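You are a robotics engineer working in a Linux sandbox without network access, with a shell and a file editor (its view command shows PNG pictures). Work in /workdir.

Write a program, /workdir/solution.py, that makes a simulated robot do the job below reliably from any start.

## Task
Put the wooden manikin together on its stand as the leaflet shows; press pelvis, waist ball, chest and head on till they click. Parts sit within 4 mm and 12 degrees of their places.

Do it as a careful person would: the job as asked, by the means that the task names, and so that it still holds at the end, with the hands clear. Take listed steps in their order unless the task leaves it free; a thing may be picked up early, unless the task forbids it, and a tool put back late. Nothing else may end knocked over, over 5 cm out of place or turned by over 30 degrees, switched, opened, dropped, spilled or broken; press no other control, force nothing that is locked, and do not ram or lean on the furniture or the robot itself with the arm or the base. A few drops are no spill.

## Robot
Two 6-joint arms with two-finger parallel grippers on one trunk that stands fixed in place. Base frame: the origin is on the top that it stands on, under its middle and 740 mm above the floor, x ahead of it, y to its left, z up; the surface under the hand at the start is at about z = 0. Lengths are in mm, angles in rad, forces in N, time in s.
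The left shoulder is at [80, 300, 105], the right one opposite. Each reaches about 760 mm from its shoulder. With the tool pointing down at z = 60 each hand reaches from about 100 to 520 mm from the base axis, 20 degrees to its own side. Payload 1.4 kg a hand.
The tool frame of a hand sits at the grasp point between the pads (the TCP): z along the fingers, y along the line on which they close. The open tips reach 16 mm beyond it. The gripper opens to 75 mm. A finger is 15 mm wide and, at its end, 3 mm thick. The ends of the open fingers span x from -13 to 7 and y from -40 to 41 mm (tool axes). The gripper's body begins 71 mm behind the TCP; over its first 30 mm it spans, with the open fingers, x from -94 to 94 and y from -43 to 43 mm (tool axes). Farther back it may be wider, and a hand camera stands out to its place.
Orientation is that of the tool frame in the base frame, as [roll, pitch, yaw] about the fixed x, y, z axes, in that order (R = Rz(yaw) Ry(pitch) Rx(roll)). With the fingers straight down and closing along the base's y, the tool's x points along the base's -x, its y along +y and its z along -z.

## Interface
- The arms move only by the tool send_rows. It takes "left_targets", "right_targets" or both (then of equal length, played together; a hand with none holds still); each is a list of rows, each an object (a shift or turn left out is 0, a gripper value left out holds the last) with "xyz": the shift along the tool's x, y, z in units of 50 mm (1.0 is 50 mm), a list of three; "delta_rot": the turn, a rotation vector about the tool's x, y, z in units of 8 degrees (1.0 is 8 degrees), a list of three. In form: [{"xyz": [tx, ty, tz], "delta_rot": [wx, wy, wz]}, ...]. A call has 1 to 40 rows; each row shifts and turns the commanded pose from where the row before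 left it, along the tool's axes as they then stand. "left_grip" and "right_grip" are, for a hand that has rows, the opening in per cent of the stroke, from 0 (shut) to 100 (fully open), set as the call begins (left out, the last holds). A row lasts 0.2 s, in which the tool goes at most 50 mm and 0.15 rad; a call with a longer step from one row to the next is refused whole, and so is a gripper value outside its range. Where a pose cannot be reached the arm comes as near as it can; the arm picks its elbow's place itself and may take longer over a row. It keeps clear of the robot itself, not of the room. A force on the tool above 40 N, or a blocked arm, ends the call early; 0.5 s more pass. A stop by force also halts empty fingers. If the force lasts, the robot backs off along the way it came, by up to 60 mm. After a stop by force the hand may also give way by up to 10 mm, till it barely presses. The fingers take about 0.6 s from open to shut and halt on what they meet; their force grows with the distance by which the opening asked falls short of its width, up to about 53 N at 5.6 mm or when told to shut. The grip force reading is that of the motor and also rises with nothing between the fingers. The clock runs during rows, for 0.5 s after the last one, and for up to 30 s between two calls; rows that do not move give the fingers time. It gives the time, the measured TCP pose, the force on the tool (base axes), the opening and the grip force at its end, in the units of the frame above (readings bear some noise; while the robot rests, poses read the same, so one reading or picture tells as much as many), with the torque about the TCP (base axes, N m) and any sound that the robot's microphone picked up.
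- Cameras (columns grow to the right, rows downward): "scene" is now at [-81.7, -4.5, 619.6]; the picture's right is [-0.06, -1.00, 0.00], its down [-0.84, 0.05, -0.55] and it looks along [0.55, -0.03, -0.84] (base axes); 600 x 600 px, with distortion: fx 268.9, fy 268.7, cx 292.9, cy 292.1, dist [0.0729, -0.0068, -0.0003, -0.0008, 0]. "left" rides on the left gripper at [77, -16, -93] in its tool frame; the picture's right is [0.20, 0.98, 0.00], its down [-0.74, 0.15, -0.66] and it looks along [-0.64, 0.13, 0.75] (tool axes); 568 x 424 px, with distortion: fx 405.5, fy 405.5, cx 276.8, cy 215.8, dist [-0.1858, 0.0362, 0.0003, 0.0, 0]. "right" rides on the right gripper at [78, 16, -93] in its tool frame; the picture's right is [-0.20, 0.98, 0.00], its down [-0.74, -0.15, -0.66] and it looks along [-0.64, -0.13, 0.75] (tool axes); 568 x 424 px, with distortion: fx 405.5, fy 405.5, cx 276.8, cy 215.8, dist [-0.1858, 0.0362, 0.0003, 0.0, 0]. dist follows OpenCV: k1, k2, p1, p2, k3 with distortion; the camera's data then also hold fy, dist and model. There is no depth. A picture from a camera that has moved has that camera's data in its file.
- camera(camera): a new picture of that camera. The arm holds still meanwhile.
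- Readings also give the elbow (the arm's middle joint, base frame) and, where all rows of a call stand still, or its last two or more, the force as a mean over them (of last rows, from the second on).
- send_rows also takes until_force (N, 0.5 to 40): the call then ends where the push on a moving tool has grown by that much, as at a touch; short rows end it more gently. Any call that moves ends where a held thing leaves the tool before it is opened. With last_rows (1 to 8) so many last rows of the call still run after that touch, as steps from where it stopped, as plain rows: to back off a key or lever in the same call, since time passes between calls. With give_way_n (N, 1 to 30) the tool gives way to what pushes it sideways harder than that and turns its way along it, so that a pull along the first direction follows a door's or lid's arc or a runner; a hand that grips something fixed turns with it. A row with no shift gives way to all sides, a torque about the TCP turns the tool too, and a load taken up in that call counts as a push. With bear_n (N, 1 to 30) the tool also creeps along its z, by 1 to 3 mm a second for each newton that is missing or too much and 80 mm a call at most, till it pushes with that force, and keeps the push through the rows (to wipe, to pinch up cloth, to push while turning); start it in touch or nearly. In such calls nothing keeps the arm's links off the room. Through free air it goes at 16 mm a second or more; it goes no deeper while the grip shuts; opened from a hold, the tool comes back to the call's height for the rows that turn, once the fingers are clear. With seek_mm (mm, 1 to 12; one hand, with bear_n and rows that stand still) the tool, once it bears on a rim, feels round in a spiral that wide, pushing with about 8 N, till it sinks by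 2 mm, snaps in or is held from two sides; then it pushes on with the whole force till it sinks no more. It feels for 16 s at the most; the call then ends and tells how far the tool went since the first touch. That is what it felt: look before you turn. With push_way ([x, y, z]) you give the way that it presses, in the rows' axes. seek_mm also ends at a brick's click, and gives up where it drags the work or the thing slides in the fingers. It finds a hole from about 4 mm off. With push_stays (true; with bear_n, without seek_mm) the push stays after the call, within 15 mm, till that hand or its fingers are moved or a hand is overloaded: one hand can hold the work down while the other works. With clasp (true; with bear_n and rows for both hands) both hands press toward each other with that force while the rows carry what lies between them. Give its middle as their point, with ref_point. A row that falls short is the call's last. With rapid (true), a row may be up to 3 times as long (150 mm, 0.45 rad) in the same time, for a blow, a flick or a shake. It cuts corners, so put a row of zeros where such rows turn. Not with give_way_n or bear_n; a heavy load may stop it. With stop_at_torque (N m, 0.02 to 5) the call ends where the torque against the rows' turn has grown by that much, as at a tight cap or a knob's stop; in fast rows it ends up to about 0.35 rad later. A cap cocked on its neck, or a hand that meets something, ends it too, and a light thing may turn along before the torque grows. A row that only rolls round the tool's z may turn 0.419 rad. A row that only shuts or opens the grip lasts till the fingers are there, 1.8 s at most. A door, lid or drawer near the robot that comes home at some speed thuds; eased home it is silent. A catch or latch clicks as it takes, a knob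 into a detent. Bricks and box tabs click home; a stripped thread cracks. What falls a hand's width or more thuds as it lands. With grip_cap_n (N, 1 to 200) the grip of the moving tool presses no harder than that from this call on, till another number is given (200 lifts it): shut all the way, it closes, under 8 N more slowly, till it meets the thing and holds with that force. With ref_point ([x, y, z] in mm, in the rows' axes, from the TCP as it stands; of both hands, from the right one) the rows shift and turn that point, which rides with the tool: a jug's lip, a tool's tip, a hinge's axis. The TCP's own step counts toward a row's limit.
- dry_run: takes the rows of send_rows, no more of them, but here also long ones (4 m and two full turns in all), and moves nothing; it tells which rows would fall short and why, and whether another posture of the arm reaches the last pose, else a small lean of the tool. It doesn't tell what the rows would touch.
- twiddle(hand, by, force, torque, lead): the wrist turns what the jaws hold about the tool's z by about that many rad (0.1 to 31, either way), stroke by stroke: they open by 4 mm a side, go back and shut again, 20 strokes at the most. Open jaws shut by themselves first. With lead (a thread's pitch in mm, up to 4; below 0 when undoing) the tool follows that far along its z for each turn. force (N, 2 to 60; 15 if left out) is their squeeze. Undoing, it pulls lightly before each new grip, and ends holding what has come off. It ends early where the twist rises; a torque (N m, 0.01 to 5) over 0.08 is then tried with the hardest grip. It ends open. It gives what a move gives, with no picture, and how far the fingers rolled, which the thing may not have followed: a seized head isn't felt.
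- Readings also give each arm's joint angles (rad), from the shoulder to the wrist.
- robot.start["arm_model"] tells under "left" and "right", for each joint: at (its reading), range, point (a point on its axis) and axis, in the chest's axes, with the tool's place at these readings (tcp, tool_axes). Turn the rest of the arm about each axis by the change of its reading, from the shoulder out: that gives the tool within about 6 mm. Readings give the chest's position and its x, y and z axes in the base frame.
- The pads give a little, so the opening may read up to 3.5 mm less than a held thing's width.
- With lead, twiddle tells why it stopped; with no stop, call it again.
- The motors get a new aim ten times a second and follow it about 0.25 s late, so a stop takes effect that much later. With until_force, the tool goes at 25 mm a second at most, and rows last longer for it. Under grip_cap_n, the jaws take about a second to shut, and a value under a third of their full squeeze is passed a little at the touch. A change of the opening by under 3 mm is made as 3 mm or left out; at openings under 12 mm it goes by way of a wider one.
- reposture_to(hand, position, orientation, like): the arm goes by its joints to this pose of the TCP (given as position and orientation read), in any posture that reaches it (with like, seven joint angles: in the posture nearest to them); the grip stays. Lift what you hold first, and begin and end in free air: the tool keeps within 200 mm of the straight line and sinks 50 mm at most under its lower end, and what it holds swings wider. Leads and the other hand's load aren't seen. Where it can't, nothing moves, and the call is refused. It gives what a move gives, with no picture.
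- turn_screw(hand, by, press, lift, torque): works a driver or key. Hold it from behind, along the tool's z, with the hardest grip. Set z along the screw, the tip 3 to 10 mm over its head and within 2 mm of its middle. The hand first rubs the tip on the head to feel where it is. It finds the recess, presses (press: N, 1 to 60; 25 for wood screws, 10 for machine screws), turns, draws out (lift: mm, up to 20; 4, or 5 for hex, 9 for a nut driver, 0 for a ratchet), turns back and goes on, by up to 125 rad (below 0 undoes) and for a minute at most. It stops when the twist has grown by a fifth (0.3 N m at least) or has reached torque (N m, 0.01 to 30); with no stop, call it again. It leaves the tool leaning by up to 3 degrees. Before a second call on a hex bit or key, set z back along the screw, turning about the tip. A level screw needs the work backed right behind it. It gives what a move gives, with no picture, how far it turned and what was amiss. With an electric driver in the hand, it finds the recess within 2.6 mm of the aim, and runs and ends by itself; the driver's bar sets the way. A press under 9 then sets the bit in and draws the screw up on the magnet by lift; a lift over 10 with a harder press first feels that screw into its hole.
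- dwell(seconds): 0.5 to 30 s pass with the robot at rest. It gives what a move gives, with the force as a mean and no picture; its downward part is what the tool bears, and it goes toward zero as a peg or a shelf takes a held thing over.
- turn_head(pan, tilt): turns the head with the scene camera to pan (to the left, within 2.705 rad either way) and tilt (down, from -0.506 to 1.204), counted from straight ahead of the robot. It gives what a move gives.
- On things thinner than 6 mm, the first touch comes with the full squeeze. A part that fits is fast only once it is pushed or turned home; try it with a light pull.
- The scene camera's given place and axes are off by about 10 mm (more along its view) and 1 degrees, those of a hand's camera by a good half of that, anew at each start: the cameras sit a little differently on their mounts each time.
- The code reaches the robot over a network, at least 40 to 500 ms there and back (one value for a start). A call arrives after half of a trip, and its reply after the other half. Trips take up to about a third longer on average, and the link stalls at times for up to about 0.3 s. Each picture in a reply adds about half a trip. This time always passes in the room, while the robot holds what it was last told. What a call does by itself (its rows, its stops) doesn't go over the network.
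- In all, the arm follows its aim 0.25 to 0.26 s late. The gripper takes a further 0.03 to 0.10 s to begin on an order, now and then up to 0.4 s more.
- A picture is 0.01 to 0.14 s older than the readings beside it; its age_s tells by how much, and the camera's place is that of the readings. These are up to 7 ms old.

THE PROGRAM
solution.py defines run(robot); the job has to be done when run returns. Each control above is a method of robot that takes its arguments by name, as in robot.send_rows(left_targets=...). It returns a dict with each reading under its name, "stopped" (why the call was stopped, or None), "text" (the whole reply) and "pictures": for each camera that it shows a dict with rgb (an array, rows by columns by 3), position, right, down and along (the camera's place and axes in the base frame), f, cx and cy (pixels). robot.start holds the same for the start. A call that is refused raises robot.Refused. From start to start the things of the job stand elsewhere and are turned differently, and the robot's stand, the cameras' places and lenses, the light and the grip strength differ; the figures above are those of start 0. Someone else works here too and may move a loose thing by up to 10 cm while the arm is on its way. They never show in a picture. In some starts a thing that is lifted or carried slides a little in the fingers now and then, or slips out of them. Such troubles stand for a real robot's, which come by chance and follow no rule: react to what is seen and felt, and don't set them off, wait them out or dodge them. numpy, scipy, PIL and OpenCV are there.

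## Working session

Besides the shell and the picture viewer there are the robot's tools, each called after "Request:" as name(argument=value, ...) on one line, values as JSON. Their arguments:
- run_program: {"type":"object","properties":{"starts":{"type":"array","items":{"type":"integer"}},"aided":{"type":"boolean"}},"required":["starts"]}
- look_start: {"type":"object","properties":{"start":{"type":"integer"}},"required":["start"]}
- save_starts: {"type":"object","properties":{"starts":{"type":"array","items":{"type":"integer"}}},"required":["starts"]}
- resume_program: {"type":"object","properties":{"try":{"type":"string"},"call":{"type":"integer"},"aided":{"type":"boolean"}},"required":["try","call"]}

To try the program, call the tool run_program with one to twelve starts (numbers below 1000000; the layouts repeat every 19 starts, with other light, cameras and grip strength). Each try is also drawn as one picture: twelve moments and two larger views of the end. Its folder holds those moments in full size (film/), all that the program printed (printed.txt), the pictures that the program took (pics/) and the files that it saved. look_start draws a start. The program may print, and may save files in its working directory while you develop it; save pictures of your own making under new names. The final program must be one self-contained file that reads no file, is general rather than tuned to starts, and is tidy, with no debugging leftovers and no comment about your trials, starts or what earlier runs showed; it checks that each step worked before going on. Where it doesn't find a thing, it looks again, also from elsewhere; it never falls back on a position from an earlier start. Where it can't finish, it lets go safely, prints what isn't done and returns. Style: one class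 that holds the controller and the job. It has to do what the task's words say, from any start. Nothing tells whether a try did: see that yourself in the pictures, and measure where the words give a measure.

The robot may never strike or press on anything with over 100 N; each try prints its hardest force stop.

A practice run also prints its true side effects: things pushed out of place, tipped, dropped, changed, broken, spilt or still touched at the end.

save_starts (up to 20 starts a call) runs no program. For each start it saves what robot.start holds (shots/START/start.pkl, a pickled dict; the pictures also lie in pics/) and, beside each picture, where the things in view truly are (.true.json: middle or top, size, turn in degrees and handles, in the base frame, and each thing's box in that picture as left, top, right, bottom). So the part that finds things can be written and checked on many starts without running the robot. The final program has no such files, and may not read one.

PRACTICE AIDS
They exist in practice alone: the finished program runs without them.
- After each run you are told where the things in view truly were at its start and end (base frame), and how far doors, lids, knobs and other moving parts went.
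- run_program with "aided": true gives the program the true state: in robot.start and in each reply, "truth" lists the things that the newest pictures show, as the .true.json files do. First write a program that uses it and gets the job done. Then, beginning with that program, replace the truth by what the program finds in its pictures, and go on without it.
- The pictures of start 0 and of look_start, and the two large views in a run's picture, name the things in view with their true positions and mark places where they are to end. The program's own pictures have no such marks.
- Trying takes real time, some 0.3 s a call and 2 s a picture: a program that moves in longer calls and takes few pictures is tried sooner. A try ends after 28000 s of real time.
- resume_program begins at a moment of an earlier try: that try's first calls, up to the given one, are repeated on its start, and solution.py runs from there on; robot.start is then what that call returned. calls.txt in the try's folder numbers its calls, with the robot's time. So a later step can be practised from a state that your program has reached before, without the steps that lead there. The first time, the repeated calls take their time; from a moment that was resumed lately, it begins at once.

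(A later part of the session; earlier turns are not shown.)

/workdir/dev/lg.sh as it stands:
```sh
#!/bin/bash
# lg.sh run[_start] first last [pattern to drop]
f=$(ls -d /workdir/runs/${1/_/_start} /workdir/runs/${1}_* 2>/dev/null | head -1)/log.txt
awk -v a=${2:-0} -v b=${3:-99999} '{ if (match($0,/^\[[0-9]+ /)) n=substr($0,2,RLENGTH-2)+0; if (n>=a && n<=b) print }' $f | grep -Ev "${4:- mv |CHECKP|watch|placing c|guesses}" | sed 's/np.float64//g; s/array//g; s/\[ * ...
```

Request:
run_program(starts=[65,66,67,68,69,116])

```text
start 65: the program ran to its end; ended at 1094 s after 526 calls; force stops 0; side effects: none; picture: runs/050_start65/film.png
truly, at the start (base frame, mm): manikin foot middle [434.0, 27.0, 25.0], turned 177.0 degrees; manikin shin middle [196.0, -129.0, 44.0], turned 11.0 degrees; manikin thigh middle [213.0, 132.0, 46.0], turned -91.0 degrees; manikin foot middle [259.0, 225.0, 24.0], turned 11.0 degrees; manikin shin middle [316.0, 51.0, 44.0], turned 18.0 degrees; manikin thigh middle [261.0, 7.0, 46.0], turned -5.0 degrees; manikin arm middle [375.0, 161.0, 88.0], turned 90.0 degrees; manikin arm middle [375.0, -331.0, 88.0], turned -90.0 degrees; manikin pelvis middle [177.0, -181.0, 30.0], turned 2.0 degrees; manikin waist ball middle [178.0, 2.0, 26.0], turned 156.0 degrees; manikin chest middle [389.0, -265.0, 27.0], turned 164.0 degrees; manikin head middle [229.0, -363.0, 22.0], turned -109.0 degrees; folded orange t-shirt middle [285.0, 382.0, 31.0], turned -89.0 degrees; folded orange t-shirt middle [293.0, 387.0, 10.0], turned -91.0 degrees; manikin kit board middle [410.0, -90.0, 72.0], turned -90.0 degrees; manikin stand middle [285.0, -90.0, 94.0], turned -90.0 degrees
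truly, at the end (base frame, mm): manikin foot middle [274.0, -109.0, 43.0], turned -90.0 degrees; manikin shin middle [285.0, -109.0, 82.0], turned 107.0 degrees; manikin thigh middle [285.0, -71.0, 142.0], turned 175.0 degrees; manikin foot middle [274.0, -71.0, 43.0], turned -90.0 degrees; manikin shin middle [285.0, -71.0, 82.0], turned -51.0 degrees; manikin thigh middle [285.0, -109.0, 142.0], turned 98.0 degrees; manikin arm middle [285.0, -53.0, 215.0], turned 90.0 degrees; manikin arm middle [285.0, -127.0, 215.0], turned -90.0 degrees; manikin pelvis middle [285.0, -90.0, 188.0], turned 88.0 degrees; manikin waist ball middle [285.0, -90.0, 214.0], turned 100.0 degrees; manikin chest middle [285.0, -90.0, 251.0], turned 90.0 degrees; manikin head middle [285.0, -90.0, 296.0], turned -83.0 degrees; folded orange t-shirt middle [285.0, 382.0, 31.0], turned -89.0 degrees; folded orange t-shirt middle [293.0, 387.0, 10.0], turned -91.0 degrees; blue towel middle [279.0, -591.0, 27.0], its own corners [[326.0, -629.0, 7.0], [379.0, -524.0, 9.0], [221.0, -499.0, 7.0], [194.0, -683.0, 50.0]], 24% lying open; white tray middle [320.0, -590.0, 13.0], turned -90.0 degrees
The manikin is put together.

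start 66: the program ran to its end; ended at 1762 s after 751 calls; force stops 0; side effects: none; picture: runs/050_start66/film.png
truly, at the start (base frame, mm): manikin foot middle [263.0, 118.0, 25.0], turned 119.0 degrees; manikin shin middle [197.0, -317.0, 35.0], turned -37.0 degrees; manikin thigh middle [400.0, -36.0, 46.0], turned 146.0 degrees; manikin foot middle [193.0, 104.0, 16.0], turned 19.0 degrees; manikin shin middle [263.0, -94.0, 44.0], turned 143.0 degrees; manikin thigh middle [97.0, -153.0, 37.0], turned 9.0 degrees; manikin arm middle [425.0, 61.0, 88.0], turned 90.0 degrees; manikin arm middle [425.0, -431.0, 88.0], turned -90.0 degrees; manikin pelvis middle [204.0, -190.0, 29.0], turned -168.0 degrees; manikin waist ball middle [299.0, -28.0, 26.0], turned -147.0 degrees; manikin head middle [417.0, -329.0, 22.0], turned -58.0 degrees; folded orange t-shirt middle [335.0, 282.0, 31.0], turned -89.0 degrees; folded orange t-shirt middle [343.0, 287.0, 10.0], turned -91.0 degrees; manikin stand middle [335.0, -190.0, 94.0], turned -90.0 degrees; manikin kit board middle [460.0, -190.0, 72.0], turned -90.0 degrees; manikin leaflet middle [607.0, -190.0, 142.0], turned -90.0 degrees
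truly, at the end (base frame, mm): manikin foot middle [325.0, -171.0, 43.0], turned -90.0 degrees; manikin shin middle [336.0, -171.0, 82.0], turned -132.0 degrees; manikin thigh middle [336.0, -171.0, 142.0], turned -170.0 degrees; manikin foot middle [324.0, -209.0, 43.0], turned -90.0 degrees; manikin shin middle [335.0, -208.0, 82.0], turned -140.0 degrees; manikin thigh middle [335.0, -209.0, 142.0], turned -77.0 degrees; manikin arm middle [330.0, -153.0, 215.0], turned 98.0 degrees; manikin arm middle [340.0, -227.0, 215.0], turned -82.0 degrees; manikin pelvis middle [335.0, -190.0, 188.0], turned -91.0 degrees; manikin waist ball middle [335.0, -190.0, 214.0], turned -49.0 degrees; manikin chest middle [335.0, -190.0, 251.0], turned 98.0 degrees; manikin head middle [335.0, -189.0, 296.0], turned -178.0 degrees; folded orange t-shirt middle [335.0, 282.0, 31.0], turned -89.0 degrees; brass corner middle [322.0, 513.0, 14.0], turned -90.0 degrees; brass corner middle [242.0, 513.0, 14.0], turned -90.0 degrees; corner rest middle [365.0, 511.0, 6.0], turned -90.0 degrees
Setback: the right arm stopped: out of reach
The manikin is put together.

start 67: the program ran to its end; ended at 1423 s after 641 calls; force stops 0; side effects: none; picture: runs/050_start67/film.png
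truly, at the start (base frame, mm): manikin foot middle [451.0, 132.0, 25.0], turned -46.0 degrees; manikin shin middle [281.0, 231.0, 44.0], turned 134.0 degrees; manikin thigh middle [225.0, -23.0, 46.0], turned 79.0 degrees; manikin foot middle [228.0, 285.0, 25.0], turned 29.0 degrees; manikin shin middle [176.0, -42.0, 11.0], turned 99.0 degrees; manikin thigh middle [321.0, 129.0, 46.0], turned -167.0 degrees; manikin arm middle [425.0, 261.0, 88.0], turned 90.0 degrees; manikin arm middle [425.0, -231.0, 88.0], turned -90.0 degrees; manikin pelvis middle [350.0, -125.0, 30.0], turned -90.0 degrees; manikin waist ball middle [159.0, -21.0, 17.0], turned -68.0 degrees; manikin chest middle [458.0, 40.0, 27.0], turned 164.0 degrees; manikin head middle [158.0, -135.0, 13.0], turned -39.0 degrees; folded orange t-shirt middle [335.0, 482.0, 31.0], turned -89.0 degrees; blue towel middle [329.0, -491.0, 27.0], its own corners [[376.0, -529.0, 7.0], [429.0, -424.0, 9.0], [271.0, -399.0, 7.0], [244.0, -583.0, 50.0]], 24% lying open; white tray middle [370.0, -490.0, 13.0], turned -90.0 degrees; folded orange t-shirt middle [343.0, 487.0, 10.0], turned -91.0 degrees
truly, at the end (base frame, mm): manikin foot middle [324.0, -9.0, 43.0], turned -91.0 degrees; manikin shin middle [335.0, -9.0, 82.0], turned -179.0 degrees; manikin thigh middle [335.0, 29.0, 142.0], turned 86.0 degrees; manikin foot middle [324.0, 29.0, 43.0], turned -93.0 degrees; manikin shin middle [335.0, 29.0, 82.0], turned 100.0 degrees; manikin thigh middle [335.0, -9.0, 142.0], turned -115.0 degrees; manikin arm middle [336.0, 47.0, 215.0], turned 89.0 degrees; manikin arm middle [335.0, -27.0, 215.0], turned -91.0 degrees; manikin pelvis middle [335.0, 10.0, 188.0], turned -91.0 degrees; manikin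 waist ball middle [335.0, 10.0, 214.0], turned -25.0 degrees; manikin chest middle [335.0, 10.0, 251.0], turned -91.0 degrees; manikin head middle [335.0, 10.0, 296.0], turned 41.0 degrees; blue towel middle [329.0, -491.0, 27.0], its own corners [[376.0, -529.0, 7.0], [429.0, -424.0, 9.0], [271.0, -399.0, 7.0], [244.0, -583.0, 50.0]], 24% lying open; folded orange t-shirt middle [335.0, 482.0, 31.0], turned -89.0 degrees; white tray middle [370.0, -490.0, 13.0], turned -90.0 degrees; folded orange t-shirt middle [343.0, 487.0, 10.0], turned -91.0 degrees
The manikin is put together.

start 68: the program ran to its end; ended at 1236 s after 538 calls; force stops 0; side effects: none; picture: runs/050_start68/film.png
truly, at the start (base frame, mm): manikin foot middle [489.0, 158.0, 25.0], turned 80.0 degrees; manikin shin middle [146.0, -127.0, 35.0], turned 143.0 degrees; manikin thigh middle [404.0, -273.0, 46.0], turned 173.0 degrees; manikin foot middle [313.0, 136.0, 25.0], turned -54.0 degrees; manikin shin middle [401.0, -46.0, 44.0], turned 115.0 degrees; manikin thigh middle [153.0, 19.0, 37.0], turned 124.0 degrees; manikin arm middle [425.0, 111.0, 88.0], turned 90.0 degrees; manikin arm middle [425.0, -381.0, 88.0], turned -90.0 degrees; manikin pelvis middle [333.0, -295.0, 30.0], turned -48.0 degrees; manikin waist ball middle [163.0, -237.0, 17.0], turned -33.0 degrees; manikin chest middle [459.0, -128.0, 27.0], turned 36.0 degrees; manikin head middle [308.0, -392.0, 22.0], turned -86.0 degrees; folded orange t-shirt middle [335.0, 332.0, 31.0], turned -89.0 degrees; folded orange t-shirt middle [343.0, 337.0, 10.0], turned -91.0 degrees; manikin stand middle [335.0, -140.0, 94.0], turned -90.0 degrees; manikin kit board middle [460.0, -140.0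, 72.0], turned -90.0 degrees
truly, at the end (base frame, mm): manikin foot middle [324.0, -159.0, 43.0], turned -90.0 degrees; manikin shin middle [335.0, -159.0, 82.0], turned 112.0 degrees; manikin thigh middle [335.0, -159.0, 142.0], turned -119.0 degrees; manikin foot middle [324.0, -121.0, 43.0], turned -91.0 degrees; manikin shin middle [335.0, -121.0, 82.0], turned 18.0 degrees; manikin thigh middle [335.0, -121.0, 142.0], turned 155.0 degrees; manikin arm middle [335.0, -103.0, 215.0], turned 90.0 degrees; manikin arm middle [335.0, -177.0, 215.0], turned -90.0 degrees; manikin pelvis middle [335.0, -140.0, 188.0], turned 89.0 degrees; manikin waist ball middle [335.0, -140.0, 214.0], turned 3.0 degrees; manikin chest middle [335.0, -140.0, 251.0], turned 90.0 degrees; manikin head middle [335.0, -140.0, 296.0], turned -106.0 degrees; folded orange t-shirt middle [335.0, 332.0, 31.0], turned -89.0 degrees; folded orange t-shirt middle [343.0, 337.0, 10.0], turned -91.0 degrees; brass corner middle [322.0, 563.0, 14.0], turned -90.0 degrees; brass corner middle [242.0, 563.0, 14.0], turned -90.0 degrees
The manikin is put together.

start 69: the program ran to its end; ended at 1291 s after 571 calls; force stops 0; side effects: none; picture: runs/050_start69/film.png
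truly, at the start (base frame, mm): manikin foot middle [484.0, 250.0, 25.0], turned 89.0 degrees; manikin shin middle [371.0, 185.0, 44.0], turned 42.0 degrees; manikin thigh middle [110.0, 130.0, 37.0], turned -11.0 degrees; manikin foot middle [455.0, 51.0, 25.0], turned -110.0 degrees; manikin shin middle [247.0, 177.0, 44.0], turned 10.0 degrees; manikin thigh middle [275.0, 66.0, 46.0], turned 129.0 degrees; manikin arm middle [425.0, 211.0, 88.0], turned 90.0 degrees; manikin arm middle [425.0, -281.0, 88.0], turned -90.0 degrees; manikin pelvis middle [201.0, -51.0, 28.0], turned -32.0 degrees; manikin waist ball middle [238.0, -169.0, 26.0], turned 144.0 degrees; manikin chest middle [403.0, -206.0, 27.0], turned -21.0 degrees; manikin head middle [262.0, -285.0, 22.0], turned 158.0 degrees; folded orange t-shirt middle [335.0, 432.0, 31.0], turned -89.0 degrees; folded orange t-shirt middle [343.0, 437.0, 10.0], turned -91.0 degrees; blue towel middle [329.0, -541.0, 27.0], its own corners [[376.0, -579.0, 7.0], [429.0, -474.0, 9.0], [271.0, -449.0, 7.0], [244.0, -633.0, 50.0]], 24% lying open; manikin stand middle [335.0, -40.0, 94.0], turned -90.0 degrees
truly, at the end (base frame, mm): manikin foot middle [324.0, -59.0, 43.0], turned -90.0 degrees; manikin shin middle [335.0, -21.0, 82.0], turned -78.0 degrees; manikin thigh middle [334.0, -59.0, 142.0], turned -27.0 degrees; manikin foot middle [324.0, -21.0, 43.0], turned -90.0 degrees; manikin shin middle [335.0, -59.0, 82.0], turned 20.0 degrees; manikin thigh middle [335.0, -21.0, 142.0], turned 174.0 degrees; manikin arm middle [335.0, -3.0, 215.0], turned 90.0 degrees; manikin arm middle [335.0, -77.0, 215.0], turned -90.0 degrees; manikin pelvis middle [335.0, -40.0, 188.0], turned -91.0 degrees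; manikin waist ball middle [335.0, -40.0, 214.0], turned 78.0 degrees; manikin chest middle [335.0, -40.0, 251.0], turned 90.0 degrees; manikin head middle [335.0, -40.0, 296.0], turned -162.0 degrees; folded orange t-shirt middle [335.0, 432.0, 31.0], turned -89.0 degrees; folded orange t-shirt middle [343.0, 437.0, 10.0], turned -91.0 degrees; blue towel middle [329.0, -541.0, 27.0], its own corners [[376.0, -579.0, 7.0], [429.0, -474.0, 9.0], [271.0, -449.0, 7.0], [244.0, -633.0, 50.0]], 24% lying open; white tray middle [370.0, -540.0, 13.0], turned -90.0 degrees
The manikin is put together.

start 116: the program ran to its end; ended at 2410 s after 810 calls; force stops 0; side effects: none; picture: runs/050_start116/film.png
truly, at the start (base frame, mm): manikin foot middle [263.0, 306.0, 25.0], turned 36.0 degrees; manikin shin middle [194.0, -77.0, 44.0], turned -109.0 degrees; manikin thigh middle [98.0, 47.0, 37.0], turned -147.0 degrees; manikin foot middle [411.0, 57.0, 25.0], turned -29.0 degrees; manikin shin middle [178.0, 53.0, 44.0], turned 174.0 degrees; manikin thigh middle [204.0, 167.0, 46.0], turned 156.0 degrees; manikin arm middle [375.0, 261.0, 88.0], turned 90.0 degrees; manikin arm middle [375.0, -231.0, 88.0], turned -90.0 degrees; manikin pelvis middle [287.0, -107.0, 30.0], turned -72.0 degrees; manikin waist ball middle [146.0, -149.0, 17.0], turned -18.0 degrees; manikin chest middle [256.0, -250.0, 27.0], turned -43.0 degrees; manikin head middle [135.0, -271.0, 13.0], turned -149.0 degrees; folded orange t-shirt middle [285.0, 482.0, 31.0], turned -89.0 degrees; white tray middle [320.0, -490.0, 13.0], turned -90.0 degrees; folded orange t-shirt middle [293.0, 487.0, 10.0], turned -91.0 degrees; blue towel middle [279.0, -491.0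, 27.0], its own corners [[326.0, -529.0, 7.0], [379.0, -424.0, 9.0], [221.0, -399.0, 7.0], [194.0, -583.0, 50.0]], 24% lying open
truly, at the end (base frame, mm): manikin foot middle [274.0, -9.0, 43.0], turned -92.0 degrees; manikin shin middle [285.0, -9.0, 82.0], turned -44.0 degrees; manikin thigh middle [285.0, 29.0, 142.0], turned -83.0 degrees; manikin foot middle [274.0, 29.0, 43.0], turned -90.0 degrees; manikin shin middle [285.0, 29.0, 82.0], turned 142.0 degrees; manikin thigh middle [285.0, -10.0, 142.0], turned 175.0 degrees; manikin arm middle [282.0, 47.0, 215.0], turned 94.0 degrees; manikin arm middle [287.0, -27.0, 215.0], turned -86.0 degrees; manikin pelvis middle [285.0, 10.0, 188.0], turned -90.0 degrees; manikin waist ball middle [285.0, 10.0, 214.0], turned 46.0 degrees; manikin chest middle [285.0, 10.0, 251.0], turned 94.0 degrees; manikin head middle [119.0, -219.0, 13.0], turned 22.0 degrees; blue towel middle [279.0, -491.0, 27.0], its own corners [[326.0, -529.0, 7.0], [379.0, -424.0, 9.0], [221.0, -399.0, 7.0], [194.0, -583.0, 50.0]], 24% lying open; folded orange t-shirt middle [285.0, 482.0, 31.0], turned -89.0 degrees; white tray middle [320.0, -490.0, 13.0], turned -90.0 degrees; folded orange t-shirt middle [293.0, 487.0, 10.0], turned -91.0 degrees
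Setback: the fingers missed the arm
Setback: the head is not to be seen
Setback: the right arm stopped: out of reach
Setback: the right arm stopped: out of reach
Setback: the right arm stopped: out of reach
Setback: the right arm stopped: out of reach
Setback: the right arm stopped: out of reach
Setback: the right arm stopped: out of reach
Setback: the right arm stopped: out of reach
Setback: the right arm stopped: out of reach
Setback: the right arm stopped: out of reach
Setback: the right arm stopped: out of reach
Setback: the right arm stopped: out of reach
Setback: the right arm stopped: out of reach
Setback: the right arm stopped: out of reach
Setback: the right arm stopped: out of reach
Setback: the right arm stopped: out of reach
Setback: the right arm stopped: out of reach
Setback: the right arm stopped: out of reach
Setback: the right arm stopped: out of reach
Setback: the right arm stopped: out of reach
Not done: the head is not on.
```

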